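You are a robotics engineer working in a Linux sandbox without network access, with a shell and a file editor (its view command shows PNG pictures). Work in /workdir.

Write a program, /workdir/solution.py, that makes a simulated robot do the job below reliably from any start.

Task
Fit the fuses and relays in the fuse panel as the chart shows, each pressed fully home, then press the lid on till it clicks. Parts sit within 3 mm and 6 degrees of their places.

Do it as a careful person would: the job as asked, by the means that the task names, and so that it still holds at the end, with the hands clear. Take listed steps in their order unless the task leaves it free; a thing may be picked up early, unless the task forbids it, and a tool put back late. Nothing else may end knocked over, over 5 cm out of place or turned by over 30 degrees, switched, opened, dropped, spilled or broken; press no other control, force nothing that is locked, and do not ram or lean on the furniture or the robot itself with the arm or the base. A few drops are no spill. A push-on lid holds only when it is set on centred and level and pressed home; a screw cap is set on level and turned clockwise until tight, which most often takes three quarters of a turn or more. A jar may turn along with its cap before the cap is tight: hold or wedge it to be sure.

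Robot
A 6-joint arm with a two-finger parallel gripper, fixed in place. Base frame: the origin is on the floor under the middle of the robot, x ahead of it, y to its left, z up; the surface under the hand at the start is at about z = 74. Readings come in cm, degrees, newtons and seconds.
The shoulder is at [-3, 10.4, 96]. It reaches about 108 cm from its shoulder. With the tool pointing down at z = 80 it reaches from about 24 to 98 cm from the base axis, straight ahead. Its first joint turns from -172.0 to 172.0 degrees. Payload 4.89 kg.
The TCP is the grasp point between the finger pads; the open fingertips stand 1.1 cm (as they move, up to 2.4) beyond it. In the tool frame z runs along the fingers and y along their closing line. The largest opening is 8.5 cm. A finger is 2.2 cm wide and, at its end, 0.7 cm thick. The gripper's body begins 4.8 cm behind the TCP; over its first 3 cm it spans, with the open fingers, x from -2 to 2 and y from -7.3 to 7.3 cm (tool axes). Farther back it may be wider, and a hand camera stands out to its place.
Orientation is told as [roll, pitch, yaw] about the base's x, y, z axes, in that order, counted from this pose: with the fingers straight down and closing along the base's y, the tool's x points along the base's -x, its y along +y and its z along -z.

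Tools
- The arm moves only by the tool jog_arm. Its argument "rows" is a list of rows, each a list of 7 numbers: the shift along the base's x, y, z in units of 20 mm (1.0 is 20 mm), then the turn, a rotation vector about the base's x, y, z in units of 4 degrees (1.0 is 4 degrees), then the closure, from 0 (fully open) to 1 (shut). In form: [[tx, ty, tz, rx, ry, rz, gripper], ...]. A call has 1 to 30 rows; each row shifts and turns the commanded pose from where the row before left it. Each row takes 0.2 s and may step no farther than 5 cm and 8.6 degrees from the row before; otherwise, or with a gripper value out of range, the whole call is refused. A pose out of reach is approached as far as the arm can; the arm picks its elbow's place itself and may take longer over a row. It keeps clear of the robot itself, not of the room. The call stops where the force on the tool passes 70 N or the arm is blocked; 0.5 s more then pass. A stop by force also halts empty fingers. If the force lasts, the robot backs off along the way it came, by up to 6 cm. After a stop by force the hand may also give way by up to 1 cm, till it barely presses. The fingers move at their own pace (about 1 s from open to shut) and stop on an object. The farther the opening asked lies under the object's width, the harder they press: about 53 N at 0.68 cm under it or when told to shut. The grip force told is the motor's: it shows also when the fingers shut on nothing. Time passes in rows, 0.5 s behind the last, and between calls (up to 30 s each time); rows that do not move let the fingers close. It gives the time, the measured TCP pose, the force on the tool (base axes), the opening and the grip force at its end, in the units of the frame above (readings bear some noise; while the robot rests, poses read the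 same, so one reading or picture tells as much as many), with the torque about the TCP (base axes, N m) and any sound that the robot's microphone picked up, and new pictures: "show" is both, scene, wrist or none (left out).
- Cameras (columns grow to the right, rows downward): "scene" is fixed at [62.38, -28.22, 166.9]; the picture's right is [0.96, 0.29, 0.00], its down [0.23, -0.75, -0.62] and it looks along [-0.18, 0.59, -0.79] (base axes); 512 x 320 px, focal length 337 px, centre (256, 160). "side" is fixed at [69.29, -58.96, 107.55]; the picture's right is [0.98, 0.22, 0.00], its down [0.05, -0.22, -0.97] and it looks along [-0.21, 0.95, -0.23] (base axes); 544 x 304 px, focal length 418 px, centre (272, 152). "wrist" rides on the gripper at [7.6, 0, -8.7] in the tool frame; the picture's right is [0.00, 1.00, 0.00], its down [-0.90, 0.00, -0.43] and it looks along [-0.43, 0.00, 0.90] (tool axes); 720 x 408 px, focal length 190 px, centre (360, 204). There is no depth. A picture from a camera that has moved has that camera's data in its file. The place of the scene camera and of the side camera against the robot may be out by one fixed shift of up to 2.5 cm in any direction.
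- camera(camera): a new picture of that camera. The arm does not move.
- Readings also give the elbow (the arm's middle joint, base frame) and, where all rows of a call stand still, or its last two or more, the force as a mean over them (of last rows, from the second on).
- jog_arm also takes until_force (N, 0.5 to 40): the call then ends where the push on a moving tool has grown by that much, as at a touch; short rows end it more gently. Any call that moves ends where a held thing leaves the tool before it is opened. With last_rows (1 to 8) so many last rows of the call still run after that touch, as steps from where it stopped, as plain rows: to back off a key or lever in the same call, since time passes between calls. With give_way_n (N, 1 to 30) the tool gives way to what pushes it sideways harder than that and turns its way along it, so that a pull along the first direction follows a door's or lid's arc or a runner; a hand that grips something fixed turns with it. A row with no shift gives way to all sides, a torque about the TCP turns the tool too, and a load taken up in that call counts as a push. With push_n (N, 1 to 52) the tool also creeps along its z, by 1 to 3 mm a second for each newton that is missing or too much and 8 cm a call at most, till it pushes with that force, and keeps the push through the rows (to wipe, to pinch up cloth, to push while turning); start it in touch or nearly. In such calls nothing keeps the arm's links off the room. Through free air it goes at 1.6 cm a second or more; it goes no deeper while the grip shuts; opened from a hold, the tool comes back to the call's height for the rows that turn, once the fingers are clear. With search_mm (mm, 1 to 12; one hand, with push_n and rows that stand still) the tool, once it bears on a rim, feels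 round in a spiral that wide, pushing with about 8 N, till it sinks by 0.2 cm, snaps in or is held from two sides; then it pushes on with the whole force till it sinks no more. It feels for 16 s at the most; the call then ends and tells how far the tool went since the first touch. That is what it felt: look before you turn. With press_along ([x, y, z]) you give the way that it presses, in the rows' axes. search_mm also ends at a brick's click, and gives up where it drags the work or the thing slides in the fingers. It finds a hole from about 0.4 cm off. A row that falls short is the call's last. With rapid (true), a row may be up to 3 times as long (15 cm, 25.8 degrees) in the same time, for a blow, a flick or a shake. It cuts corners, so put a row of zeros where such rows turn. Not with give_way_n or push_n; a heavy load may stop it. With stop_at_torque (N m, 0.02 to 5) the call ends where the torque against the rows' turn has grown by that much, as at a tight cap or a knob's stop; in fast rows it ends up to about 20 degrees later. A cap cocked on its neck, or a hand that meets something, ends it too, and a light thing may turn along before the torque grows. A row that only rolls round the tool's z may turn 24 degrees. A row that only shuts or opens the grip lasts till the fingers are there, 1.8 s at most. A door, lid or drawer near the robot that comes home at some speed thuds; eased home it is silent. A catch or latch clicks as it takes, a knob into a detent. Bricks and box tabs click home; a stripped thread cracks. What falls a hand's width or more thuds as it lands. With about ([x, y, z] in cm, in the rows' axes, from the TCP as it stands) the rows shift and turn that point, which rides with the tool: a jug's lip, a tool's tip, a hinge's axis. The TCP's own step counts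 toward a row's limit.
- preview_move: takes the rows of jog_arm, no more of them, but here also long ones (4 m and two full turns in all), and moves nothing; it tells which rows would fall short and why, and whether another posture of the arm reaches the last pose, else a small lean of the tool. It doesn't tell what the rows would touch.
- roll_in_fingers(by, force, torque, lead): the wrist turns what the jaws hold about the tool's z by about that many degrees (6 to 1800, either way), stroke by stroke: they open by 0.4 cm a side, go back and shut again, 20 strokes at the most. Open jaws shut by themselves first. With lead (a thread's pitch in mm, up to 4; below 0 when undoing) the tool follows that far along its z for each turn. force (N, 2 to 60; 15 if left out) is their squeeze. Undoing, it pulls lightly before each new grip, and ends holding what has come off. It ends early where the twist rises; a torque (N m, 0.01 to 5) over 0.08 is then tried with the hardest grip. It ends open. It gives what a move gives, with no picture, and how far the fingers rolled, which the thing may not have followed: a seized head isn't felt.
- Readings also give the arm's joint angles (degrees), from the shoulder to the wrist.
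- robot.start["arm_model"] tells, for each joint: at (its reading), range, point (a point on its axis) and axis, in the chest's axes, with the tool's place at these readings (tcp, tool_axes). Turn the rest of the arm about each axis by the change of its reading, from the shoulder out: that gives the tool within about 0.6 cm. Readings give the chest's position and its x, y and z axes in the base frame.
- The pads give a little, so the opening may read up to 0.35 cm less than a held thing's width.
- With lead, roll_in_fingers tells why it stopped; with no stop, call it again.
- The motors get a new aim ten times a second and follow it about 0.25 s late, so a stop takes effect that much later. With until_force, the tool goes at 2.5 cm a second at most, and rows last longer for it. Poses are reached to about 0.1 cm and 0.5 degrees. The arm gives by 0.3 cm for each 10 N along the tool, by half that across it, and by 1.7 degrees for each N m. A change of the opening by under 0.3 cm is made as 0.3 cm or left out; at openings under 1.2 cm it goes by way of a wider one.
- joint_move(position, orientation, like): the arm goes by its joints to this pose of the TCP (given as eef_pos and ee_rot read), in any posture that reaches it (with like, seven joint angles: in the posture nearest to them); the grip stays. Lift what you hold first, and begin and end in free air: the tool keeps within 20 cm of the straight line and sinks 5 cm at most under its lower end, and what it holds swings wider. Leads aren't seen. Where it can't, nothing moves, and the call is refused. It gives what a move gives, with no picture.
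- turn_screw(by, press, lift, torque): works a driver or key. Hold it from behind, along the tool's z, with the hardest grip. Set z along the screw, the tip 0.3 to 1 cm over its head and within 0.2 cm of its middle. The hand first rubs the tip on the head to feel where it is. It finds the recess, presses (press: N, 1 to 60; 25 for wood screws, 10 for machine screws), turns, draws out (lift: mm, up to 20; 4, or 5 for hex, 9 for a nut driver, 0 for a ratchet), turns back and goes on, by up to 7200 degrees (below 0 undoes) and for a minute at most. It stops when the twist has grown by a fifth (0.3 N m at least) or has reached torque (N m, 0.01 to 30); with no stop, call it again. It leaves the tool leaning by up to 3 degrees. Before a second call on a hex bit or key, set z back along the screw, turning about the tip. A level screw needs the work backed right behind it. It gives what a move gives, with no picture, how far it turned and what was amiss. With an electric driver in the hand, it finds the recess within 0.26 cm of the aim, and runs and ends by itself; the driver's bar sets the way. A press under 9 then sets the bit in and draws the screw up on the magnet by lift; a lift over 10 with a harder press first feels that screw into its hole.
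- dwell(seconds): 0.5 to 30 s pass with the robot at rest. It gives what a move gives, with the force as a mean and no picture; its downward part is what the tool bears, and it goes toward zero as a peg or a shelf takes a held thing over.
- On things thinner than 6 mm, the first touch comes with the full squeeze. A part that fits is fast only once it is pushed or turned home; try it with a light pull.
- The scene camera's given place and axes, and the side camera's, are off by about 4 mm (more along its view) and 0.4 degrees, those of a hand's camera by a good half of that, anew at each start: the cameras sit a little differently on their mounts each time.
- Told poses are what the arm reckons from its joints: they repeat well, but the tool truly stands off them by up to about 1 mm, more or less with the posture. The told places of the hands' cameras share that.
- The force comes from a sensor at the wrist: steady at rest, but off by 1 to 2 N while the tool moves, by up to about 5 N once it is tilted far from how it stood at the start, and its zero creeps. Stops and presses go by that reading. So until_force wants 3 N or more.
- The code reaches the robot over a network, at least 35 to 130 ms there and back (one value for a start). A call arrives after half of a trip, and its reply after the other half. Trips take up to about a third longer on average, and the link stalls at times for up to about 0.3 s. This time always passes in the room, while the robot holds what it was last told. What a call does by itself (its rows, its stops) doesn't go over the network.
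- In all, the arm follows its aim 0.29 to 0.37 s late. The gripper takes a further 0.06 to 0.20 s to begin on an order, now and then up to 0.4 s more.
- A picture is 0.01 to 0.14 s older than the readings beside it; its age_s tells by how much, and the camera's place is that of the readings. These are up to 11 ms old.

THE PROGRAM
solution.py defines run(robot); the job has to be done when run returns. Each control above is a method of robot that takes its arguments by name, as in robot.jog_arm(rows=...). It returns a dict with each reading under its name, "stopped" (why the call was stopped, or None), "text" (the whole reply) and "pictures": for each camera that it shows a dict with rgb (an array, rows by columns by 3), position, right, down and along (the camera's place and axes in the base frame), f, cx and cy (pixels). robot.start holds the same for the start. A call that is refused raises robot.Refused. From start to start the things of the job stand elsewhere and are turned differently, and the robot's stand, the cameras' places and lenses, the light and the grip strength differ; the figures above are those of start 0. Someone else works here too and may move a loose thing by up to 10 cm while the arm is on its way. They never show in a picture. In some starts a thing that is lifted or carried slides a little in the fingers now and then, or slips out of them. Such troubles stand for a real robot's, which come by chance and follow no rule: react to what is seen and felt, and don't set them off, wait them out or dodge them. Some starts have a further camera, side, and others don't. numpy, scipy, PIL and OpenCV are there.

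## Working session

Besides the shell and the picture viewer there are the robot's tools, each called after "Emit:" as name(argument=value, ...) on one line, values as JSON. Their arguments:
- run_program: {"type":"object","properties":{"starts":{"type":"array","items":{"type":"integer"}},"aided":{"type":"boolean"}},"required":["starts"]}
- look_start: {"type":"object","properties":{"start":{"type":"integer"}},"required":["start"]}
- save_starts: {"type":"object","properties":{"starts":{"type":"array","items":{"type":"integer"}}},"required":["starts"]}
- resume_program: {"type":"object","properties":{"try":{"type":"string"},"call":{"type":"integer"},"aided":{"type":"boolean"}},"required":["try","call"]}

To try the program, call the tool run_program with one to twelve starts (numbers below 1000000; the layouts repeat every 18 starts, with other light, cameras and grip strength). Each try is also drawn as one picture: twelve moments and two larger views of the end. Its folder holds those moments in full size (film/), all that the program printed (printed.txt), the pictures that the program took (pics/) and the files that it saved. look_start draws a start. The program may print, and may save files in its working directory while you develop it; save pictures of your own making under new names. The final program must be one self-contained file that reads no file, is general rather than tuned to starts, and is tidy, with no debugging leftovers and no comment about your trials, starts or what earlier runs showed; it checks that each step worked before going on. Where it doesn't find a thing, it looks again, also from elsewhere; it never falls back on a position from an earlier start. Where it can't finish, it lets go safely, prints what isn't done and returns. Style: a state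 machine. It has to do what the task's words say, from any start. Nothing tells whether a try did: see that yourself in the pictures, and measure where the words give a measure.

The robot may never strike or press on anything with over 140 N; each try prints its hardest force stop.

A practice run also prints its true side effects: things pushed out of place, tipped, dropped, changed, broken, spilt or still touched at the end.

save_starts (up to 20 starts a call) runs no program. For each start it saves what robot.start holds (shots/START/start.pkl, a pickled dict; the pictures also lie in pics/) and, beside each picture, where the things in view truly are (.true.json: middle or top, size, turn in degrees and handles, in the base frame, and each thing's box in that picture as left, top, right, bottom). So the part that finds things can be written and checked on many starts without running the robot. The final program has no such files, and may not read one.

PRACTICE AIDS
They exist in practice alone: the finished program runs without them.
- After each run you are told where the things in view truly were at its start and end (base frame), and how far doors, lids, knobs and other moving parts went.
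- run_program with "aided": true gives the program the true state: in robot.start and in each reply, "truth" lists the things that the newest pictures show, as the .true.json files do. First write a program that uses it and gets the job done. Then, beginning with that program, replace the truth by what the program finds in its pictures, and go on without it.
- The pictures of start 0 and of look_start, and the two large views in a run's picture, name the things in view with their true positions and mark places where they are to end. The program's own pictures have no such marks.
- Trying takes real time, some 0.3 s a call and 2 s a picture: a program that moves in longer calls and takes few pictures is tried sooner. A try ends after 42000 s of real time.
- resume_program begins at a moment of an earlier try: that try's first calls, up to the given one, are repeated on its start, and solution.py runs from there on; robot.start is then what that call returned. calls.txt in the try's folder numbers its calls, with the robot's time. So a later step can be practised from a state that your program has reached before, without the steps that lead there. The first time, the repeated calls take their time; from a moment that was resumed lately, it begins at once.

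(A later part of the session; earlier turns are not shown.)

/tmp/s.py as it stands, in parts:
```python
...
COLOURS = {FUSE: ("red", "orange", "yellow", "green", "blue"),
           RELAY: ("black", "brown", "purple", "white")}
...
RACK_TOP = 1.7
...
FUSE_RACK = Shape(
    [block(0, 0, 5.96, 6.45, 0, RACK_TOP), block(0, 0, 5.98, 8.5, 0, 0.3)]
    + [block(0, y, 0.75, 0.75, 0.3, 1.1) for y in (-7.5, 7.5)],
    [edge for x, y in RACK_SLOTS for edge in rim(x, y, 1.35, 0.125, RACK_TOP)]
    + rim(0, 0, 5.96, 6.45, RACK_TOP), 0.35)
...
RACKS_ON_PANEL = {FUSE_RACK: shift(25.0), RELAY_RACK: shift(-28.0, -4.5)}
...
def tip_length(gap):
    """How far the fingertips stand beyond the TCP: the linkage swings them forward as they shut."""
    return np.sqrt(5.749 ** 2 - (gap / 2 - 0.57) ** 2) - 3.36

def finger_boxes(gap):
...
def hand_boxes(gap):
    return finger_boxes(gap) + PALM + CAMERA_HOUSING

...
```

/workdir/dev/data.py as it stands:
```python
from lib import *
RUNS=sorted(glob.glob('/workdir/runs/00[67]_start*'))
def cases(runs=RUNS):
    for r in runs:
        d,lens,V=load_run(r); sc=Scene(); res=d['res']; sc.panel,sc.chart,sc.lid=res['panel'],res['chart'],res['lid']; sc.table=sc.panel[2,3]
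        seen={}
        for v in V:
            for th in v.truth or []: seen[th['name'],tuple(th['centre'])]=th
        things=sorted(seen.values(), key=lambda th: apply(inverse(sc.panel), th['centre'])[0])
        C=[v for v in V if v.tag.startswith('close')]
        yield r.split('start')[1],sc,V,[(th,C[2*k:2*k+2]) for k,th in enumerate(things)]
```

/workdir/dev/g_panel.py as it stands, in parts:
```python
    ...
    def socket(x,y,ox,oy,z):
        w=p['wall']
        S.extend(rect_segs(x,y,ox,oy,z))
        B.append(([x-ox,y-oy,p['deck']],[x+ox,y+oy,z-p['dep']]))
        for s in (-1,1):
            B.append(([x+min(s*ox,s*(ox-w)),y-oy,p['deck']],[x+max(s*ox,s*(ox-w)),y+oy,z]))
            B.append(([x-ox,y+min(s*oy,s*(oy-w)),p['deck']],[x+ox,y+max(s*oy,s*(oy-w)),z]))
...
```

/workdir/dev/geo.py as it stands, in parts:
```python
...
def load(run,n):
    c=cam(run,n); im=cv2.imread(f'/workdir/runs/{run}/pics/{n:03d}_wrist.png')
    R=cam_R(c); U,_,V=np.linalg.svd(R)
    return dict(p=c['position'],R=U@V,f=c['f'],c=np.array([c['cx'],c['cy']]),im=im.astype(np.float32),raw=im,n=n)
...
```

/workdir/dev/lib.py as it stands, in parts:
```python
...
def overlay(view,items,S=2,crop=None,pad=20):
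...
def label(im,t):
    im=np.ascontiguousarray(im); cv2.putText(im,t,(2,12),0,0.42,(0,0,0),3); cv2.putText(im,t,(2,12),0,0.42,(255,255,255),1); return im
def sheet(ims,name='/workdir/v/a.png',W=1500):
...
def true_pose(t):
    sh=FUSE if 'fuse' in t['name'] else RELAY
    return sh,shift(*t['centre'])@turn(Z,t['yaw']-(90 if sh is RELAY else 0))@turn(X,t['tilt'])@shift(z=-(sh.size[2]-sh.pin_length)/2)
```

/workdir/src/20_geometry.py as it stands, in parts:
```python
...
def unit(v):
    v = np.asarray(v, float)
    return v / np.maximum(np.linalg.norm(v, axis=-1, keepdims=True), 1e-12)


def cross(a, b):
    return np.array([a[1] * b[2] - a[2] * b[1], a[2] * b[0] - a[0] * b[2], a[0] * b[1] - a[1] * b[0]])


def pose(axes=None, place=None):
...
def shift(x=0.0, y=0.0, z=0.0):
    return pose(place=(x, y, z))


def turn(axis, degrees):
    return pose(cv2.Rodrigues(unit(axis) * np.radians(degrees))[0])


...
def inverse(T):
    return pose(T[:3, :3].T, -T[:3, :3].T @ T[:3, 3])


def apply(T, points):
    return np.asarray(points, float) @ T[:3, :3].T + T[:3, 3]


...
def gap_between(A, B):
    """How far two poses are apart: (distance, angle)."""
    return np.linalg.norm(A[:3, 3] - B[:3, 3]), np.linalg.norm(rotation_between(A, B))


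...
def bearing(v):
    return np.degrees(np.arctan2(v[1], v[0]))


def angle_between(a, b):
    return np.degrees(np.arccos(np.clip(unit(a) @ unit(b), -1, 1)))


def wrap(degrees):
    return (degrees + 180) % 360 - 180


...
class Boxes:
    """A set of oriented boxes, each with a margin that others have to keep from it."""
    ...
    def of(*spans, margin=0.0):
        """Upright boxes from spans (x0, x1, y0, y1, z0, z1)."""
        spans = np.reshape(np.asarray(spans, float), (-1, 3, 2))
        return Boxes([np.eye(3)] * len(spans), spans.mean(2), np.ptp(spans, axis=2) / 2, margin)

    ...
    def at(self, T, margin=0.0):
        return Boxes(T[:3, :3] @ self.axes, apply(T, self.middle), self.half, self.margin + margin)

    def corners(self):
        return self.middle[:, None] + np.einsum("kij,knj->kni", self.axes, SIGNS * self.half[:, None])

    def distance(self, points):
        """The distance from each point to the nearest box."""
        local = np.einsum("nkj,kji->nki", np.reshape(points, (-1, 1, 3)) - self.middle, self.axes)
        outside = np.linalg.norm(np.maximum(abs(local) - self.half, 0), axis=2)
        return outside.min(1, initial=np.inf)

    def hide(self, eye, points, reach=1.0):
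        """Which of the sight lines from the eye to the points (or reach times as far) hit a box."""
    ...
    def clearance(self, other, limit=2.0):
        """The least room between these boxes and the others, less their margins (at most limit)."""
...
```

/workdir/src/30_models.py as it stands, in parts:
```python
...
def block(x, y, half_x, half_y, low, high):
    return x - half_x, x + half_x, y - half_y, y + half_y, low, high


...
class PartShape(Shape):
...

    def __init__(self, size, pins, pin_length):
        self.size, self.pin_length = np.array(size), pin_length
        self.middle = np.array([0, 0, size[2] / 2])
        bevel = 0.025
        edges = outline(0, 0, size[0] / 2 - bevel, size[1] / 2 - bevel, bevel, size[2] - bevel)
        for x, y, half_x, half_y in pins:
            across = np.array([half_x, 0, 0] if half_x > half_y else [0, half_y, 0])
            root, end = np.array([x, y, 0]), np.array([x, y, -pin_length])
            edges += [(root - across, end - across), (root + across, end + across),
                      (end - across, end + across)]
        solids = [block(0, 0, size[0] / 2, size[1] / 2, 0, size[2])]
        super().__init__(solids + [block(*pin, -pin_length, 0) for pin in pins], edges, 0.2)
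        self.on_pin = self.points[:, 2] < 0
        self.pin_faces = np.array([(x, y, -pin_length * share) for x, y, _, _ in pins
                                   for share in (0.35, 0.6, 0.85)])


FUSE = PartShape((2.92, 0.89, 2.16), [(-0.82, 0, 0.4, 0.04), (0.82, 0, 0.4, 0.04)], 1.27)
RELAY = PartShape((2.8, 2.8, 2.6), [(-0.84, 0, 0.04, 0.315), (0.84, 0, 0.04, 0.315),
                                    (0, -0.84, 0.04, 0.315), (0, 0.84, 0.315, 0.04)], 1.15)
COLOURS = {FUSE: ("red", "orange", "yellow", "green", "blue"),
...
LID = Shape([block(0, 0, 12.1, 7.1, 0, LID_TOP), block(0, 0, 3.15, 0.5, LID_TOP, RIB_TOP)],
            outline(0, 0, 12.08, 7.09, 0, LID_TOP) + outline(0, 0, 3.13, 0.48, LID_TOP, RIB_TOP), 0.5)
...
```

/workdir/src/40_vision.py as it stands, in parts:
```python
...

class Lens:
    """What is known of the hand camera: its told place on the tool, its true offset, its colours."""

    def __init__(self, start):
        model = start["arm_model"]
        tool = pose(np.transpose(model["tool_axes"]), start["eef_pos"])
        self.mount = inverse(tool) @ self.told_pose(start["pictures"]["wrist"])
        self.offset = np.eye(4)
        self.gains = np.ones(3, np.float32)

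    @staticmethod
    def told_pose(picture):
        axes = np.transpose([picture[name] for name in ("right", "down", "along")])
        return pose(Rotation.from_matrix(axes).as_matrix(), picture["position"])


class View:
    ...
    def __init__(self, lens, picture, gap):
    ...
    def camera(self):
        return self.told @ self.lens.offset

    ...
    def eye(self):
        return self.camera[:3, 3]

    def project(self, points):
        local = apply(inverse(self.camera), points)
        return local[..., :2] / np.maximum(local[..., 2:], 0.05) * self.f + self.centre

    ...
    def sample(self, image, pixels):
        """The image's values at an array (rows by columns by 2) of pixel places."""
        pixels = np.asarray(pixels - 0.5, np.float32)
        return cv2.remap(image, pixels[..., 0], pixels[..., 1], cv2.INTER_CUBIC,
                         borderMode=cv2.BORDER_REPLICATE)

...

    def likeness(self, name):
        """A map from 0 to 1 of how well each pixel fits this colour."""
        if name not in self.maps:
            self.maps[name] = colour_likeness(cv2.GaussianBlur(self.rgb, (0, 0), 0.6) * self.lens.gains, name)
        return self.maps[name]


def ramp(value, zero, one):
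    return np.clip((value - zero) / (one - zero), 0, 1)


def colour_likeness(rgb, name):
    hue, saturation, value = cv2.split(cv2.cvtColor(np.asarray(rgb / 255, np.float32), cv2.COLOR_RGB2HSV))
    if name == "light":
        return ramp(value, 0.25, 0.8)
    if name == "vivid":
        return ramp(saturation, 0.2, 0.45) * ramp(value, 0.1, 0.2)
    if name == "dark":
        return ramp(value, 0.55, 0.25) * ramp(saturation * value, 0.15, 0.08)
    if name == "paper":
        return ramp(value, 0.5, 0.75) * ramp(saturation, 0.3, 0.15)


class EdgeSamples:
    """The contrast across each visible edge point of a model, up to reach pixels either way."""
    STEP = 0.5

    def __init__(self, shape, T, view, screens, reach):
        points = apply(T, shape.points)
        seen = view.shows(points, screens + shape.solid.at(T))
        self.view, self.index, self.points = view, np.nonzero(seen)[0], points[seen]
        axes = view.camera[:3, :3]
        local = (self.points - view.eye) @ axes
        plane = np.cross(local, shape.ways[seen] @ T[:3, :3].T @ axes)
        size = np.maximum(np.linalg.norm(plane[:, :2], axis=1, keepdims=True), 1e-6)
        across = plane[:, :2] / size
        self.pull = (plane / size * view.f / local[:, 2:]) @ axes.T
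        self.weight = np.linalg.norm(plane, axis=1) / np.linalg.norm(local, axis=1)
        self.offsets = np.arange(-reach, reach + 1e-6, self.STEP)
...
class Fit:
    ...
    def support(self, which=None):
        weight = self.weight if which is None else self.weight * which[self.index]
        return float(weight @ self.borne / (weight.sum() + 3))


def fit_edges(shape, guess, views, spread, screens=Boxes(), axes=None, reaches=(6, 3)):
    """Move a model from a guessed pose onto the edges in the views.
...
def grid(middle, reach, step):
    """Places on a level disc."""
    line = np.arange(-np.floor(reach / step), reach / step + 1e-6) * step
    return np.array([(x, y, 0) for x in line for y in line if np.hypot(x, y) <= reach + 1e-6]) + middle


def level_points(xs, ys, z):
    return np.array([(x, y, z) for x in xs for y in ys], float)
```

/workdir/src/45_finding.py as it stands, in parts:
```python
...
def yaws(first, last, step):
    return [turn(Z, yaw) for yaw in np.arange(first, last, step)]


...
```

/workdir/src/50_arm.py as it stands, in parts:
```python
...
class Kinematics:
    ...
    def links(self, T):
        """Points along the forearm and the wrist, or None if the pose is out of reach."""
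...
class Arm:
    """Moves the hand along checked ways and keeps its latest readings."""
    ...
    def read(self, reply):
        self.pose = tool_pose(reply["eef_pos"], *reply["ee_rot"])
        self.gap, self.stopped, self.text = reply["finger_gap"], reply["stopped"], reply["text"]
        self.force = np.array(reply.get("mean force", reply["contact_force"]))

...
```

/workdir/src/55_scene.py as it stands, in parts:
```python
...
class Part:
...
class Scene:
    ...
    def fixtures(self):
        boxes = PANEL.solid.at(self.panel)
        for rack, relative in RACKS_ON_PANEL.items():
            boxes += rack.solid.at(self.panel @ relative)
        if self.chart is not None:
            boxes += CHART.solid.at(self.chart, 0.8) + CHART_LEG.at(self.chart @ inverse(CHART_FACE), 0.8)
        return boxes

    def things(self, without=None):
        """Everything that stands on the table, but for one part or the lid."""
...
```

```bash
cd /workdir; python3 - <<'E'
p='/workdir/src/40_vision.py'; s=open(p).read()
a=s.index('    def likeness(self, name):'); b=s.index('class EdgeSamples')
s=s[:a]+'''    def likeness(self, name):
        """A map from 0 to 1 of how well each pixel fits this colour."""
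        if name not in self.maps:
            self.maps[name] = colour_likeness(cv2.GaussianBlur(self.rgb, (0, 0), 0.6), name)
        return self.maps[name]

    def evidence(self, name, points, screens):
        """The likeness of a colour at an array of points, and whether each point shows."""
        pixels = self.project(points).astype(np.float32) - 0.5
        free = np.float32(~self.cover(self.hand + screens, 1))
        return [cv2.remap(image, pixels[..., 0], pixels[..., 1], cv2.INTER_LINEAR)
                for image in (self.likeness(name), free)]


def ramp(value, zero, one):
    return np.clip((value - zero) / (one - zero), 0, 1)


def colour_likeness(rgb, name):
    hue, saturation, value = cv2.split(cv2.cvtColor(np.float32(rgb / 255), cv2.COLOR_RGB2HSV))
    chroma = saturation * value
    if name in HUES:
        middle, width, least = HUES[name]
        strong = np.maximum(ramp(chroma, least, least + 0.08), ramp(saturation, 0.4, 0.55) * ramp(value, 0.08, 0.15))
        return strong * ramp(abs(wrap(hue - middle)), width + 5, width)
    if name in ("black", "white"):
        small = cv2.resize(np.uint8(value * 255), None, fx=0.25, fy=0.25, interpolation=cv2.INTER_AREA)
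        around = cv2.resize(cv2.medianBlur(small, 31), value.shape[::-1]) / np.float32(255) + 0.02
        if name == "black":
            return ramp(value / around, 0.9, 0.65) * ramp(chroma, 0.1, 0.06)
        return np.maximum(ramp(value / around, 1.1, 1.35), ramp(value, 0.85, 0.95)) * ramp(saturation, 0.2, 0.12)
    return {"light": ramp(value, 0.25, 0.8),
            "vivid": ramp(saturation, 0.2, 0.45) * ramp(value, 0.1, 0.2),
            "dark": ramp(value, 0.55, 0.25) * ramp(chroma, 0.15, 0.08),
            "paper": ramp(value, 0.5, 0.75) * ramp(saturation, 0.3, 0.15)}[name]


'''+s[b:]
s=s.replace("        self.gains = np.ones(3, np.float32)\n","").replace("its told place on the tool, its true offset, its colours.","its told place on the tool and its true offset from that.")
s=s.replace('''class Lens:''','''# For each colour: its hue, how far that may stray, and the chroma from which it counts.
HUES = {"red": (1, 9, 0.13), "orange": (31, 13, 0.17), "brown": (21, 8, 0.14), "yellow": (57, 10, 0.13),
        "green": (130, 20, 0.11), "blue": (222, 10, 0.2), "purple": (268, 16, 0.12)}


class Lens:''',1)
open(p,'w').write(s)
E
cat > src/47_parts.py <<'E'

# ---------------------------------------------------------------------------------------------
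# Finding the fuses and relays
# ---------------------------------------------------------------------------------------------

def resting_turns(shape):
    """The ways that a part may lie, lean or stand."""
    leans = [np.eye(4)] + [turn(axis, angle) for axis in (X, Y) for angle in (-22, 22)]
    lying = [yaw @ lean @ turn(X, 90) for yaw in yaws(0, 360, 15) for lean in leans]
    if shape is FUSE:
        upright = [np.eye(4), turn(X, 180), turn(Y, 90), turn(Y, -90)]
        return lying + [yaw @ way for yaw in yaws(0, 180, 15) for way in upright]
    upright = leans + [turn(X, 180)] + [turn((1, y, 0), angle) for y in (-1, 1) for angle in (-32, 32)]
    return lying + [yaw @ way for yaw in yaws(0, 90, 15) for way in upright]


RESTING_TURNS = {shape: resting_turns(shape) for shape in (FUSE, RELAY)}


def colour_spots(shape, colour, views, middle, screens, reach=70, step=0.4):
    """Places on the table where the views show a patch of this colour, the clearest first."""
    steps = np.arange(-reach, reach, step)
    places = middle + np.stack(np.meshgrid(steps, steps, [0.7 * shape.size[1]]), -1)[:, :, 0]
    total = weight = 0
    for view in views:
        like, shows = view.evidence(colour, places, screens)
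        inner, outer = ((round(size / step) | 1,) * 2 for size in (1.8, 7.5))
        patch = cv2.blur(like * shows, inner) - cv2.blur(like * shows, outer)
        trust = cv2.blur(shows, inner) ** 2 * np.linalg.norm(places - view.eye, axis=2) ** -3.0
        total, weight = total + patch * trust, weight + trust
    score = cv2.GaussianBlur(np.float32(total / (weight + 50 ** -3.0)), (0, 0), 0.4 / step)
    peaks = (score == cv2.dilate(score, np.ones((round(4 / step) | 1,) * 2, np.uint8))) & (score > 0.15)
    return places[peaks][np.argsort(-score[peaks])]


def silhouette_scores(shape, colour, views, turns, places, screens):
    """For each turn and place of a part's middle, how well its body and pins cover their colours."""
    spacing, scores = 0.28, 0
    disc = grid(np.zeros(3), 3.0, spacing)
    middle = places.mean(0)
    for view in views:
        sight = unit(middle - view.eye)
        first = unit(cross(sight, view.camera[:3, 0]))
        offsets = disc @ np.array([first, cross(sight, first), sight])
        body, pins = [], []
        for T in turns:
            solid = shape.blocks.at(shift(*middle) @ T @ shift(*-shape.middle))
            body.append(solid[:1].hide(view.eye, middle + offsets, 2))
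            pins.append(solid[1:].hide(view.eye, middle + offsets, 2) & ~body[-1])
        like, shows = view.evidence(colour, places[:, None] + offsets, screens)
        metal, _ = view.evidence("white", places[:, None] + offsets, screens)
        if colour == "white":
            metal = 0.8 * metal
        scores += np.float32(body) @ ((like - 0.45) * shows).T + np.float32(pins) @ ((metal - 0.35) * shows).T
    return scores * spacing ** 2 / (0.55 * shape.size[0] * shape.size[2] * len(views))


def fit_part(shape, colour, views, spot, table, screens, reach=1.2, keep=5):
    """The pose of a part near this spot, and how sure that is (about 1 for a clear match)."""
    turns = RESTING_TURNS[shape]
    below = screens[[screens[k:k + 1].hide(spot + 30 * Z, spot[None])[0] for k in range(len(screens))]]
    top = below.corners()[..., 2].max(initial=table) + shape.pin_length + shape.size[2] / 2 + 0.3
    heights = np.arange(table + shape.size[1] / 2, max(top, spot[2] + 0.5), 0.35)
    places = np.vstack([grid((spot[0], spot[1], z), reach, 0.3) for z in heights])
    scores = silhouette_scores(shape, colour, views, turns, places, screens)
    depths = np.array([-shape.solid.at(T @ shift(*-shape.middle)).corners()[..., 2].min() for T in turns])
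    aloft = places[:, 2] - depths[:, None] - table
    scores -= 2 * np.maximum(-aloft - 0.15, 0) + 0.03 * abs(aloft)
    guesses = []
    for k in np.argsort(-scores.max(1)):
        T = shift(*places[scores[k].argmax()]) @ turns[k] @ shift(*-shape.middle)
        if all(angle_between(T[:3, 2], other[:3, 2]) > 20 or shape.mismatch(T, other) > 20 for other in guesses):
            guesses.append(T)
            if len(guesses) == keep:
                break
    fits = [fit_edges(shape, T, views, (0.3, 0.3, 0.3, 10, 10, 10), screens, reaches=(4, 3)) for T in guesses]
    return max(((fit.pose, sureness(shape, colour, fit, views, screens)) for fit in fits), key=lambda pair: pair[1])


def sureness(shape, colour, fit, views, screens):
    """How well the edges and the colours in the views bear out a part's pose (about 1 at best)."""
    cover = silhouette_scores(shape, colour, views, [pose(fit.pose[:3, :3])],
                              apply(fit.pose, shape.middle)[None], screens)[0, 0]
    return 0.7 * fit.support() + 0.3 * min(cover, 1.5)
E
python3 - <<'E'
p='/workdir/src/30_models.py'; s=open(p).read()
s=s.replace('''    def __init__(self, size, pins, pin_length):
        self.size, self.pin_length = np.array(size), pin_length
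''','''    def __init__(self, size, pins, pin_length, folds):
        self.size, self.pin_length = np.array(size), pin_length
        self.alike = [turn(Z, 360 * k / folds) for k in range(folds)]
''')
s=s.replace('''        self.on_pin = self.points[:, 2] < 0
        self.pin_faces = np.array([(x, y, -pin_length * share) for x, y, _, _ in pins
                                   for share in (0.35, 0.6, 0.85)])
''','''        self.blocks = Boxes.of(*solids, *(block(x, y, max(half_x, 0.15), max(half_y, 0.15), -pin_length, 0)
                                          for x, y, half_x, half_y in pins))

    def mismatch(self, A, B):
        """The angle between two poses of the part, where turns that look alike count as the same."""
        return min(gap_between(A @ way, B)[1] for way in self.alike)
''')
s=s.replace("0.04)], 1.27)","0.04)], 1.27, 2)").replace("0.04)], 1.15)","0.04)], 1.15, 4)")
open(p,'w').write(s)
E
cd dev; cat > t_parts.py <<'E'
from data import *
ims=[];E=[]
for name,sc,V,P in cases():
    scr=sc.fixtures()+LID.solid.at(sc.lid); t=time.time()
    for th,vs in P:
        sh,T0=true_pose(th); col=th['name'].split()[0]
        spot=np.array(th['centre'])+(0.3,-0.3,0); spot[2]=sc.table+0.7*sh.size[1]
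        T,s=fit_part(sh,col,vs,spot,sc.table,scr)
        c=apply(T,(0,0,(sh.size[2]-sh.pin_length)/2)); e=c-th['centre']; tilt=angle_between(T[:3,2],Z)
        dy=wrap(bearing(T[:3,2])-bearing(T0[:3,2]))
        E.append([*e,dy,tilt-th['tilt'],s])
        if abs(e).max()>0.15 or abs(dy)>4 or abs(tilt-th['tilt'])>4 or s<0.7:
            print(name,th['name'],e,'dyaw %.0f tilt %.0f/%d s %.2f'%(dy,tilt,th['tilt'],s))
            ims+=[label(overlay(v,[(sh,T,(255,0,255))],3,c,30),f'{name} {col} {s:.2f}') for v in vs]
    print(name,time.time()-t)
E=np.array(E); print(np.median(E,0),np.percentile(abs(E),90,axis=0),E[:,5].min())
if ims: sheet(ims)
E
python3 t_parts.py
```

```text
0 white relay [-0.06 -0.11  0.01] dyaw -1 tilt 90/90 s 0.68
0 black relay [-0.08 -0.07  0.05] dyaw -0 tilt 90/90 s 0.70
0 brown relay [ 0.11  0.08 -0.04] dyaw -98 tilt 91/91 s 0.63
0 3.476233959197998
8 purple relay [ 0.01 -0.07 -0.05] dyaw 1 tilt 91/90 s 0.69
8 black relay [ 0.03 -0.02 -0.1 ] dyaw 1 tilt 90/90 s 0.59
8 blue fuse [ 0.05 -0.07 -0.18] dyaw 0 tilt 92/90 s 0.89
8 3.5166170597076416
10 purple relay [-0.   -0.06 -0.05] dyaw 154 tilt 90/90 s 0.84
10 green fuse [-0.12 -0.03  0.12] dyaw 1 tilt 90/90 s 0.63
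10 yellow fuse [-0.06 -0.01 -0.04] dyaw 180 tilt 100/100 s 0.89
10 3.45778489112854
11 purple relay [-0.06  0.1  -0.09] dyaw 0 tilt 89/90 s 0.69
11 black relay [-0.07  0.09  0.01] dyaw -1 tilt 90/90 s 0.65
11 white relay [ 0.32 -0.22  0.14] dyaw 170 tilt 90/16 s 0.45
11 3.4949052333831787
14 purple relay [-0.08 -0.03 -0.03] dyaw 69 tilt 88/87 s 0.89
14 3.4167001247406006
2 white relay [-0.87  0.37 -0.02] dyaw -175 tilt 77/34 s 0.44
2 3.485987901687622
4 black relay [-0.05 -0.04  0.07] dyaw -0 tilt 90/90 s 0.62
4 3.3722541332244873
6 purple relay [-0.06 -0.06 -0.21] dyaw -1 tilt 90/90 s 0.87
6 black relay [-0.15 -0.17 -0.13] dyaw 0 tilt 89/90 s 0.62
6 brown relay [-0.11 -0.05 -0.16] dyaw 0 tilt 91/90 s 0.93
6 yellow fuse [-0.15 -0.13 -0.05] dyaw 0 tilt 90/90 s 0.95
6 orange fuse [-0.16 -0.05 -0.13] dyaw 0 tilt 90/90 s 0.96
6 yellow fuse [-0.18 -0.05 -0.04] dyaw -0 tilt 90/90 s 1.02
6 blue fuse [-0.12 -0.08 -0.15] dyaw 0 tilt 90/90 s 0.96
6 3.5049967765808105
[-0.05 -0.03  0.02 -0.03  0.39  0.92] [0.12 0.1  0.12 1.07 1.79 0.99] 0.4427198172449788
```

View /workdir/v/a.png

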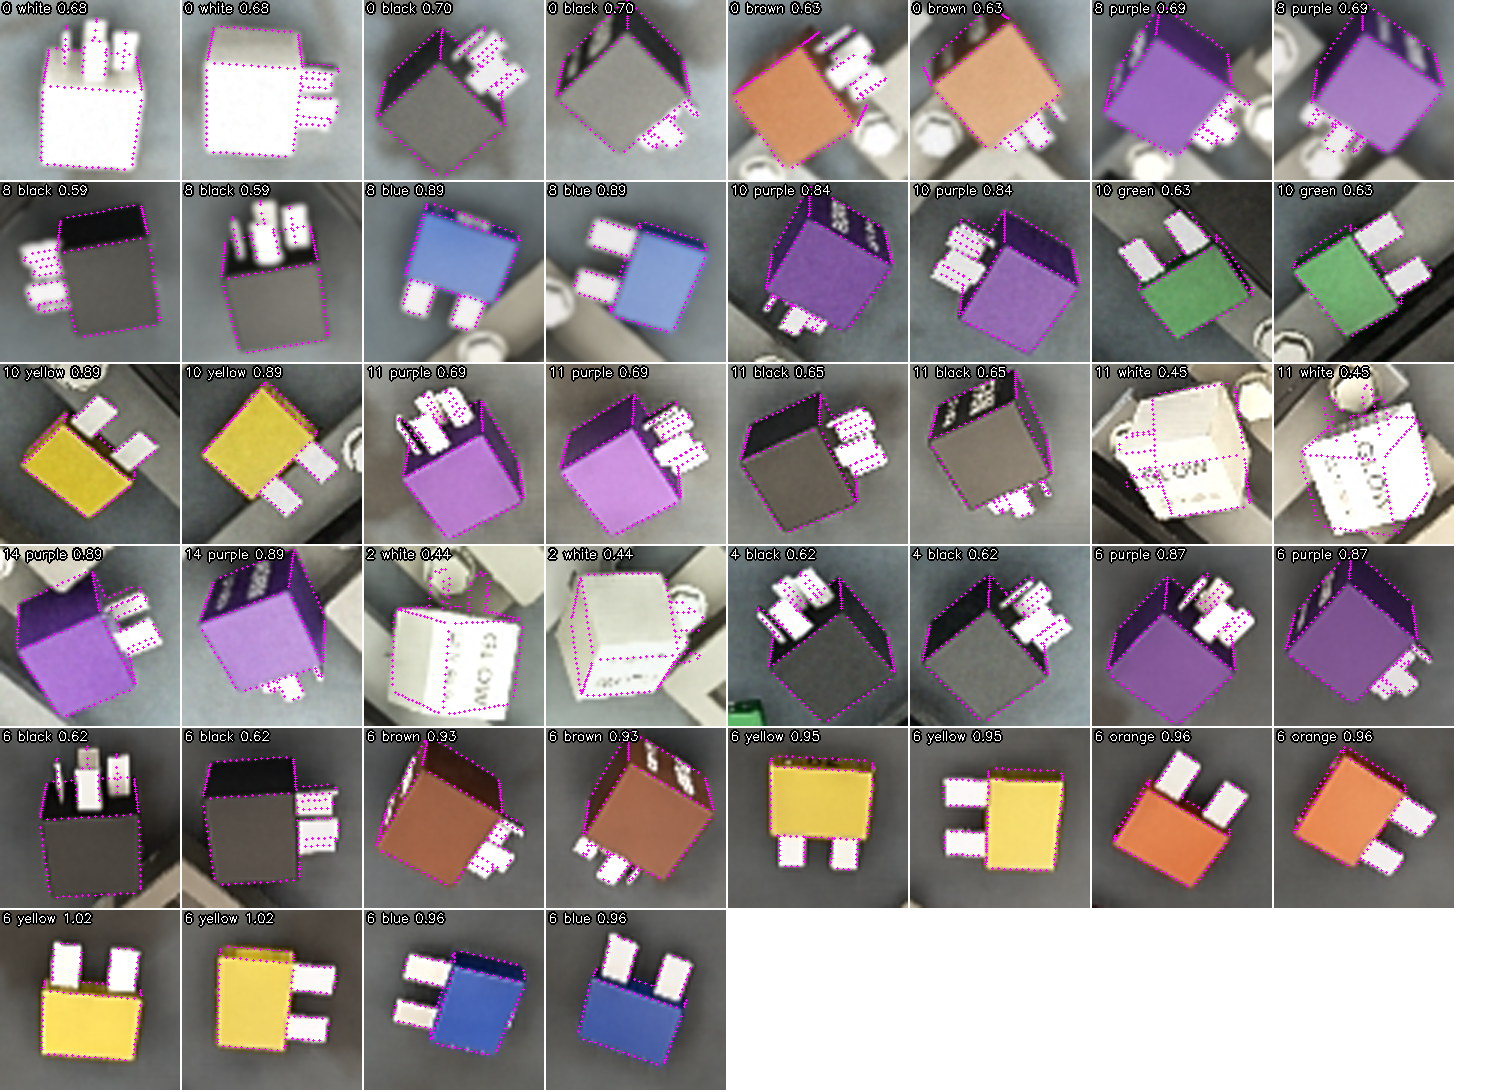

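```bash
cd /workdir; python3 - <<'E'
p='/workdir/src/20_geometry.py'; s=open(p).read()
s=s.replace('''    def corners(self):''','''    def above(self, z):
        """The boxes that reach over this height, the upright ones cut off there."""
        cut = np.where(self.axes[:, 2, 2] > 0.999, np.maximum(z - self.middle[:, 2] + self.half[:, 2], 0), 0)
        step = np.outer(cut / 2, Z)
        return Boxes(self.axes, self.middle + step, self.half - step, self.margin)[self.half[:, 2] > cut / 2]

    def corners(self):''',1)
open(p,'w').write(s)
p='/workdir/src/47_parts.py'; s=open(p).read()
s=s.replace('''    middle = places.mean(0)
''','''    middle = places.mean(0)
    screens = screens.above(middle[2] + 0.4 * shape.size[1])
''')
s=s.replace('''    total = weight = 0
''','''    total = weight = 0
    if colour in HUES:
        screens = screens.above(places[0, 0, 2])
''')
s=s.replace('''    guesses = []
    for k in np.argsort(-scores.max(1)):
        T = shift(*places[scores[k].argmax()]) @ turns[k] @ shift(*-shape.middle)
        if all(angle_between(T[:3, 2], other[:3, 2]) > 20 or shape.mismatch(T, other) > 20 for other in guesses):
            guesses.append(T)
            if len(guesses) == keep:
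                break
    fits = [fit_edges(shape, T, views, (0.3, 0.3, 0.3, 10, 10, 10), screens, reaches=(4, 3)) for T in guesses]
    return max(((fit.pose, sureness(shape, colour, fit, views, screens)) for fit in fits), key=lambda pair: pair[1])
''','''    guesses, best = [], (None, -np.inf)
    for k in np.argsort(-scores.max(1)):
        T = shift(*places[scores[k].argmax()]) @ turns[k] @ shift(*-shape.middle)
        if all(shape.mismatch(T, other) > 20 for other in guesses):
            guesses.append(T)
            fit = fit_edges(shape, T, views, (0.4, 0.4, 0.3, 10, 10, 10), screens, reaches=(5, 3))
            best = max(best, (fit.pose, sureness(shape, colour, fit, views, screens)), key=lambda pair: pair[1])
            if len(guesses) >= (4 if best[1] > 0.7 else tries):
                break
    return best
''').replace("reach=1.2, keep=5","reach=1.2, tries=30")
open(p,'w').write(s)
E
cd dev; sed -i 's/if abs(e).max()>0.15 or abs(dy)>4 or abs(tilt-th\[.tilt.\])>4 or s<0.7:/if abs(e).max()>0.22 or abs(tilt-th["tilt"])>4 or s<0.62:/' t_parts.py; python3 t_parts.py
```

```text
0 3.741715908050537
8 black relay [ 0.03 -0.02 -0.1 ] dyaw 1 tilt 91/90 s 0.59
8 3.7409005165100098
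10 2.963290214538574
11 4.357035398483276
14 3.0098798274993896
2 2.9912729263305664
4 black relay [-0.05 -0.04  0.07] dyaw -0 tilt 90/90 s 0.62
4 3.529802083969116
6 3.3864145278930664
[-0.05 -0.03  0.02  0.04  0.35  0.94] [0.12 0.09 0.11 1.07 1.65 0.99] 0.5866191297802472
```

View /workdir/v/a.png

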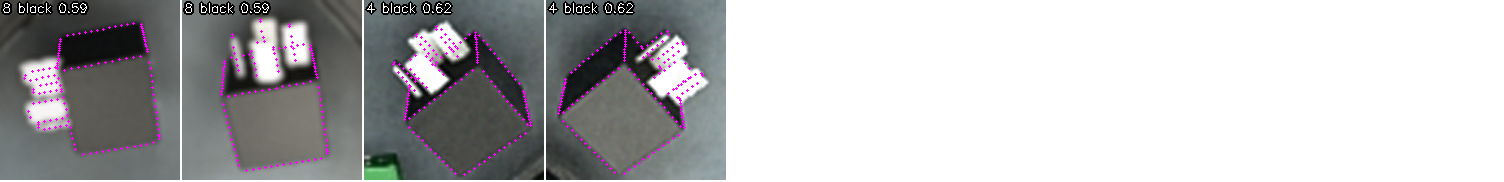

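```bash
cd /workdir; cat >> src/47_parts.py <<'E'


def best_views(views, spot, screens, count=3):
    """The nearest views that show all of a part at this spot."""
    ring = spot + level_points((-1.2, 0, 1.2), (-1.2, 0, 1.2), 0.3)
    merit = [view.shows(ring, screens.above(spot[2] + 0.4), 12).mean() ** 2 / np.linalg.norm(view.eye - spot)
             for view in views]
    return [views[k] for k in np.argsort(merit)[::-1][:count] if merit[k] > 0.005]


def find_parts(shape, colour, views, middle, table, screens, count):
    """Up to count likely parts of one kind, as (pose, sureness), the surest first."""
    found = []
    for spot in colour_spots(shape, colour, views, middle, screens)[:count + 4]:
        near = best_views(views, spot, screens)
        if near:
            T, sure = fit_part(shape, colour, near, spot, table, screens, tries=10)
            found.append((T, sure))
    return sorted(found, key=lambda pair: -pair[1])
E
cd dev; cat > t_survey.py <<'E'
from data import *
for name,sc,V,P in cases():
    scr=sc.fixtures()+LID.solid.at(sc.lid); t=time.time(); vs=[v for v in V if not v.tag.startswith('close')]
    out=[]
    for sh in (FUSE,RELAY):
        for col in COLOURS[sh]:
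            ths=[th for th,_ in P if th['name'].startswith(col)]
            F=find_parts(sh,col,vs,sc.panel[:3,3],sc.table,scr,len(ths)); s=''
            hit=set()
            for T,sure in F:
                c=apply(T,(0,0,(sh.size[2]-sh.pin_length)/2)); k=int(np.argmin([np.linalg.norm(c-th['centre']) for th,_ in P])); th=P[k][0]; e=np.linalg.norm(c-th['centre'])
                if e<1.5 and th['name'].startswith(col): s+=' %.2f%s'%(sure,'' if e<0.35 else '(e%.1f)'%e)+('D' if k in hit else ''); hit.add(k)
                elif sure>0.3: s+=' [%.2f %s]'%(sure,th['name'] if e<1.5 else apply(inverse(sc.panel),c).round())
            out.append(col+s+(' MISS' if len(hit)<len(ths) else ''))
    print(name,'%.0fs'%(time.time()-t),' | '.join(out))
E
python3 t_survey.py
```

```text
0 11s red 0.97 0.82 | orange 0.92 0.85 [0.55 brown relay] | yellow 0.87 0.87 0.87 | green 0.88 0.84 0.81 | blue 0.78 0.68 [0.43 [  8. -41.   2.]] | black 0.82 | brown 0.83 | purple 0.82 | white 0.40 [0.37 [ -3. -37.   2.]] [0.33 [-20.  39.   2.]]
8 12s red 0.89 0.82 | orange 0.87 0.84 [0.54 brown relay] [0.30 [66. 32.  1.]] | yellow 0.86 0.85 0.81 | green 0.83 0.81 0.79 | blue 0.80 0.79 [0.35 [32. 46.  2.]] | black 0.46(e1.1) [0.39 [30. 26.  2.]] | brown 0.79 | purple 0.79 | white [0.69 [ -3. -52.   2.]] 0.65 [0.33 [-38.  37.   2.]]
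10 11s red 0.92 0.89 [0.51 [26. 43.  1.]] | orange 0.91 0.90 [0.62 brown relay] [0.31 [67. 19.  0.]] | yellow 0.97 0.97 0.85 | green 0.95 0.88 0.88 | blue 0.89 0.88 [0.43 [33. 46.  1.]] | black 1.00 [0.39 [-54. -26.   2.]] [0.30 [-58. -31.   1.]] | brown 0.88 [0.36 orange fuse] [0.35 orange fuse] | purple 0.83 | white [0.78 [ -2. -48.   3.]] [0.78 [ -4. -53.   1.]] 0.76
11 10s red 0.94 0.90 | orange 0.92 0.92 [0.62 brown relay] [0.49 [ 66. -32.   0.]] [0.44 [67. -7.  1.]] [0.43 [66. 32.  1.]] | yellow 0.94 0.90 0.87 | green 0.87 0.87 0.85 | blue 0.90 0.90 | black 0.73 | brown 0.92 | purple 0.69 | white 0.81 [0.71 [-46. -40.   2.]] [0.45 [ 15. -60.   2.]] [0.41 [-24.  34.   2.]]
14 11s red 0.94 0.88 | orange 0.94 0.90 [0.64 brown relay] [0.42 [66. 31.  1.]] [0.39 [66. 19.  0.]] [0.30 [66. -8.  0.]] | yellow 0.96 0.90 0.90 | green 0.94 0.92 0.88 | blue 0.96 0.93 [0.49 [  1. -59.   1.]] [0.42 [-94.   6.   2.]] [0.37 [ -9. -51.   1.]] [0.30 [-86.   3.   2.]] | black 0.89 [0.48 [-13.  21.   2.]] | brown 0.75 [0.37 [-40.  50.   2.]] | purple 0.83 | white 0.82 [0.53 [ 12. -52.   2.]] [0.42 [-28. -35.   2.]] [0.39 [-66. -32.   2.]]
2 12s red 0.86 0.83 | orange 0.97 0.94 [0.59 brown relay] | yellow 0.95 0.94 0.93 [0.47 [ 67. -33.   0.]] [0.39 [67. 33.  1.]] [0.38 [67. -7.  0.]] [0.32 [88. 12.  1.]] | green 0.92 0.92 0.88 | blue 0.88 0.84 [0.36 [-85.   1.   2.]] | black 0.84 [0.59 [30. 27.  1.]] [0.56 [-1.  7.  2.]] | brown 0.82 | purple 0.88 | white [0.49 [-48.  33.   2.]] [0.46 [-43.  35.   2.]] [0.42 [ -3. -38.   2.]] 0.36(e1.3)
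4 11s red 0.93 0.93 | orange 0.93 0.93 [0.61 brown relay] | yellow 0.96 0.95 0.93 | green 0.96 0.93 0.90 | blue 0.91 0.90 [0.48 [  8. -40.   2.]] | black 0.96 [0.34 [-53. -26.   2.]] | brown 0.83 [0.41 orange fuse] [0.35 orange fuse] | purple 0.90 | white 0.75 [0.49 [ -3. -37.   2.]]
6 12s red 0.97 0.93 | orange 0.93 0.92 [0.64 brown relay] [0.40 [66. 33.  1.]] [0.34 [66. -7.  1.]] [0.33 [67. 19.  0.]] | yellow 0.96 0.94 0.82 | green 0.90 0.89 0.87 | blue 0.91 0.86 [0.31 [-85.  -0.   1.]] | black 0.44(e0.6) [0.32 [-54. -26.   2.]] | brown 0.86 [0.30 orange fuse] [0.30 orange fuse] | purple 0.82 | white 0.69
```

```bash
cd /workdir; cat > src/65_planning.py <<'E'

# ---------------------------------------------------------------------------------------------
# Planning grasps and places
# ---------------------------------------------------------------------------------------------

FINGER_ROOM = 0.1
APPROACH = 3.5


@dataclass
class Grasp:
    """The tool's pose in a part's frame, the width between the pads and the opening before."""
    tool: np.ndarray
    width: float
    opening: float
    merit: float

    def way_in(self, T):
        """The direction from which the fingers come: downward, but along their pads."""
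        closing = (T @ self.tool)[:3, 1]
        return unit(closing[2] * closing - Z)


def lowest(boxes):
    return boxes.corners()[..., 2].min()


def pad_spans(shape, axis):
    """Where the pads close along this axis of a part: (middle, width, points of the gripped face)."""
    low, high = np.array([-shape.size[0] / 2, -shape.size[1] / 2, 0]), shape.size * (0.5, 0.5, 1)
    if axis == 2:
        low[2] = -shape.pin_length
    lines = [np.arange(a + 0.05, b, 0.1) if k != axis else [(a + b) / 2] for k, (a, b) in enumerate(zip(low, high))]
    return high[axis] - low[axis], np.array(list(itertools.product(*lines)))


def grasps(part, arm, scene, axes, suits, skews=(0,)):
    """Ways to take a part between opposite faces, the best first.

    suits(tool) rates a tool pose in the part's frame for what is to follow (None if it will not do).
    """
    obstacles, near = scene.obstacles(part), scene.things(part)
    near = near[[near[k:k + 1].distance(part.middle)[0] < 12 for k in range(len(near))]]
    found = []
    for axis, skew in itertools.product(axes, skews):
        width, face = pad_spans(part.shape, axis)
        closing = np.eye(3)[axis]
        T = shift(*part.middle) @ turn(Z, skew) @ shift(*-part.middle) @ part.pose
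        for angle, side in itertools.product(range(0, 360, 10), (1, -1)):
            along = turn(closing, angle)[:3, :3] @ (-Z if axis != 2 else Y)
            frame = pose(np.transpose([cross(side * closing, along), side * closing, along]), face.mean(0))
            slant = angle_between(T[:3, :3] @ along, -Z)
            if slant > 62 or arm.kinematics.links(T @ frame @ shift(z=-tip_length(width))) is None:
                continue
            spread = width + abs(np.sin(np.radians(skew))) * 2.5
            grasp = place_pads(T, frame, apply(inverse(frame), face), spread, near, scene.table, suits)
            if grasp:
                grasp.tool, grasp.width = inverse(part.pose) @ T @ grasp.tool, width
                grasp.merit -= 0.3 * (slant / 45) ** 2 + abs(skew) / 40 + 0.5 * (axis == 2)
                found.append(grasp)
    for grasp in sorted(found, key=lambda grasp: -grasp.merit):
        if has_room(arm, part.pose, grasp, obstacles):
            yield grasp


def place_pads(T, frame, face, width, near, table, suits):
    """The best offset, depth and opening for fingers that point along the frame's z at this face."""
    best, down = None, -(T @ frame)[2, 2]
    reach = np.ptp(face[:, 0]) / 2 + 0.3
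    for spare, offset in itertools.product((1.2, 0.75, 0.5), np.arange(-1.8, 1.81, 0.2)):
        if abs(offset) > reach:
            continue
        fingers = finger_boxes(width + spare)
        level = frame @ shift(offset, 0, -tip_length(width))
        deepest = (lowest((fingers + finger_boxes(width)).at(T @ level)) - table - FINGER_ROOM) / down
        under = face[abs(face[:, 0] - offset) < 1.1, 2]
        for depth in np.arange(min(deepest, face[:, 2].min() + 1.8), face[:, 2].min(), -0.12):
            area = 0.01 * np.count_nonzero(under < depth)
            merit = np.log(min(area, 3) + 1e-6) + 0.6 * spare - 0.05 * abs(offset)
            if area < 0.3 or (best and merit < best.merit):
                break
            tool = level @ shift(z=depth)
            bonus = suits(tool)
            if bonus is not None and fingers.at(T @ tool).clearance(near, 0.3) > FINGER_ROOM:
                if best is None or merit + bonus > best.merit:
                    best = Grasp(tool, width, width + spare, merit + bonus)
                break
    return best


def has_room(arm, T, grasp, obstacles, load=Boxes()):
    """Whether the hand can come in to, or go down with, a part at this pose."""
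    body, back = hand_boxes(grasp.opening), -grasp.way_in(T)
    return (all(arm.room(shift(*way * back) @ T @ grasp.tool, body, obstacles) > 0.5 * FINGER_ROOM
                for way in (0, 0.8, 2, APPROACH, APPROACH + 2))
            and load.at(T).clearance(obstacles[:-1]) > 0.3)


def suits_standing(shape):
    """Rates grasps with which a part can be stood on its pins, the camera above it."""
    fingers = finger_boxes(shape.size[0])[[0, 1, 4, 5]]
    floor = -0.25 if shape is FUSE else 0.4 - shape.pin_length

    def rate(tool):
        slant = angle_between(tool[:3, 2], -Z)
        if slant < 58 and tool[2, 0] > -0.2 and lowest(fingers.at(tool)) > floor:
            return -0.3 * (slant / 45) ** 2
    return rate


def suits_fitting(shape):
    """Rates grasps from the head's end that leave the part free to go into its socket."""
    def rate(tool):
        if tool[2, 2] < -0.999 and tool[2, 3] - tip_length(abs(tool[:3, 1]) @ shape.size) > 0.7:
            return -0.3 * np.hypot(*tool[:2, 3])
    return rate


def free_spots(arm, scene, part):
    """Places on the table in front of the panel, the roomiest and handiest first."""
    spots = apply(scene.panel, level_points(np.arange(-32, 33, 2.0), np.arange(-25, -11, 2.0), 0))
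    room = scene.things(part).distance(spots + 0.5 * Z)
    radius = np.linalg.norm((spots - arm.kinematics.base)[:, :2], axis=1)
    merit = np.minimum(room, 7) - abs(radius - 62) / 8 - np.linalg.norm(spots - part.middle, axis=1) / 60
    chosen = []
    for k in np.argsort(-merit):
        if room[k] > 3 and len(chosen) < 8 and all(np.linalg.norm(spots[k] - other) > 5 for other in chosen):
            chosen.append(spots[k])
    return chosen


def standing_places(arm, scene, part):
    """Poses in which a part stands on its pins: a fuse in the rack, a relay on the table."""
    if part.shape is FUSE:
        return [scene.panel @ RACKS_ON_PANEL[FUSE_RACK] @ shift(x, y, RACK_TOP + 0.35) @ way
                for x, y in RACK_SLOTS for way in FUSE.alike]
    return [shift(*spot + RELAY.pin_length * Z) @ turn(Z, bearing(spot - arm.kinematics.base) + yaw) @ way
            for spot in free_spots(arm, scene, part) for yaw in (0, 30, -30) for way in RELAY.alike]


def lying_places(arm, scene, part):
    """Poses in which a part lies in the open with its pins away from the robot."""
    return [shift(*spot + part.shape.size[1] / 2 * Z) @ turn(Z, bearing(spot - arm.kinematics.base) + 90 + yaw)
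            @ turn(X, -90) @ turn(Y, 180) @ shift(*-part.shape.middle) @ way
            for spot in free_spots(arm, scene, part) for yaw in (0, 35, -35, 70, -70) for way in part.shape.alike]
E
cd dev; cat > t_plan.py <<'E'
from data import *
import collections
class FakeRobot:
    def __init__(s,st): s.start=st
def scenes():
    try: return pickle.load(open('scenes.pkl','rb'))
    except Exception: pass
    out=[]
    for name,sc,V,P in cases():
        scr=sc.fixtures()+LID.solid.at(sc.lid); parts=[]
        for th,vs in P:
            sh,T0=true_pose(th); col=th['name'].split()[0]; spot=np.array(th['centre']); spot[2]=sc.table+0.7*sh.size[1]
            parts.append((sh is FUSE,col,fit_part(sh,col,vs,spot,sc.table,scr)[0]))
        out.append((name,sc.panel,sc.chart,sc.lid,parts))
    pickle.dump(out,open('scenes.pkl','wb')); return out
def make(rec):
    name,panel,chart,lid,parts=rec
    sc=Scene(); sc.panel,sc.chart,sc.lid=panel,chart,lid; sc.table=panel[2,3]; sc.parts=[Part(FUSE if f else RELAY,c,T) for f,c,T in parts]
    return name,sc,Arm(FakeRobot(pickle.load(open(f'/workdir/shots/{name}/start.pkl','rb'))))
if __name__=='__main__':
  cnt=collections.Counter()
  for rec in scenes():
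    name,sc,arm=make(rec); t=time.time(); out=[]
    for p in sc.parts:
        ax=(0,1)
        g=next(grasps(p,arm,sc,ax,suits_standing(p.shape)),None); k='B'
        if g is None: g=next(grasps(p,arm,sc,ax,lambda t:0),None); k='C'
        if g is None: g=next(grasps(p,arm,sc,(2,),lambda t:0),None); k='L'
        if g is None: g=next(grasps(p,arm,sc,(0,1,2),lambda t:0,(-15,15,-28,28)),None); k='S'
        if g is None: k='-'
        cnt[k]+=1
        out.append(p.colour[:3]+':'+k+('' if g is None else '%.1f'%g.merit)+(str(apply(inverse(sc.panel),p.middle)[:2].round()) if k in 'LS-' else ''))
    print(name,'%.0fs'%(time.time()-t),' '.join(out))
  print(cnt)
E
python3 t_plan.py
```

```text
0 5s whi:C1.8 bla:B1.2 pur:B1.2 bro:B0.9 ora:C0.8 gre:C-0.7 blu:B-0.7 yel:B-0.8 red:C1.2 yel:C1.2 yel:C0.8 ora:B-0.8 gre:C1.2 red:C1.2 gre:B-0.8 blu:C0.8
8 5s whi:B1.2 pur:B1.2 bro:B1.2 gre:B-0.6 bla:C1.8 gre:C1.2 red:C1.2 red:L0.5[17.  3.] yel:C0.8 blu:B-0.4 blu:B-1.5 ora:B-0.8 yel:C0.0 ora:B-0.7 gre:-[34. 19.] yel:B-0.6
10 6s whi:C1.8 bro:B1.2 pur:B1.2 bla:B1.2 red:C1.2 blu:C1.2 gre:L0.8[14.  3.] yel:C1.3 ora:B-0.5 blu:B0.2 red:B-0.5 yel:C0.2 gre:C1.3 ora:B-0.8 gre:C1.0 yel:B-0.4
11 5s pur:C1.8 bro:B1.2 bla:C1.8 whi:B1.8 gre:B-0.7 ora:C0.9 blu:C0.8 yel:C1.3 red:C1.2 yel:B0.2 gre:C0.2 ora:B-0.7 red:C1.2 blu:B-0.7 gre:C0.1 yel:C0.5
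14 8s bro:C1.8 pur:C1.8 bla:B1.2 whi:B0.7 gre:C0.9 yel:C1.2 blu:C-0.2 yel:B-0.6 blu:L-0.7[14.  5.] ora:B-0.4 yel:C1.3 red:L0.4[23.  9.] gre:B-0.7 red:C1.0 gre:B-1.1 ora:B-0.4
2 5s bro:B1.2 whi:B1.7 bla:C1.8 red:C0.9 pur:B1.2 yel:C1.2 gre:C1.2 red:B-0.9 ora:C1.2 yel:C1.3 gre:B-0.6 gre:B-0.6 blu:B-0.6 blu:C1.2 yel:B-0.4 ora:C1.3
4 5s whi:B1.2 pur:C1.8 bro:B1.2 bla:C1.8 yel:C0.5 gre:C1.3 gre:B-0.6 red:C1.2 red:L0.6[ 11. -10.] gre:B-0.6 ora:B-0.5 ora:C1.2 yel:B-0.9 blu:B-0.6 yel:C1.3 blu:C1.2
6 6s pur:B1.2 whi:C1.8 bla:C1.8 bro:B1.2 yel:C1.3 yel:C1.2 ora:C1.0 ora:B-0.5 red:C1.2 gre:C1.0 red:L0.9[20. -8.] yel:C1.3 gre:C1.2 blu:C1.2 gre:C1.2 blu:C-0.3
Counter({'C': 66, 'B': 55, 'L': 6, '-': 1})
```

```bash
cd /workdir/dev; python3 -c "
from data import *
ims=[]
for name,sc,V,P in cases():
    scr=sc.fixtures()
    for th,vs in P:
        if 'relay' not in th['name']: continue
        sh=RELAY; col=th['name'].split()[0]; spot=np.array(th['centre']); spot[2]=sc.table+2
        T,s=fit_part(sh,col,vs,spot,sc.table,scr)
        c=apply(T,(0,0,2.6)); 
        v=max(V,key=lambda v:(unit(v.eye-c)@T[:3,2])/np.linalg.norm(v.eye-c)*v.shows(c+0.2*T[:3,2],scr,20)[0]*(not v.cover(v.hand,10)[tuple(np.clip(v.project(c).astype(int),0,(719,407))[::-1])]))
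        g=np.linspace(-1.4,1.4,90); pts=np.stack(np.meshgrid(g,-g,[2.6]),-1)[:,:,0]
        ims.append(np.clip(v.sample(v.rgb,v.project(apply(T,pts))),0,255).astype(np.uint8)[...,::-1])
sheet(ims,W=1480)
"
```

```text
(no output)
```

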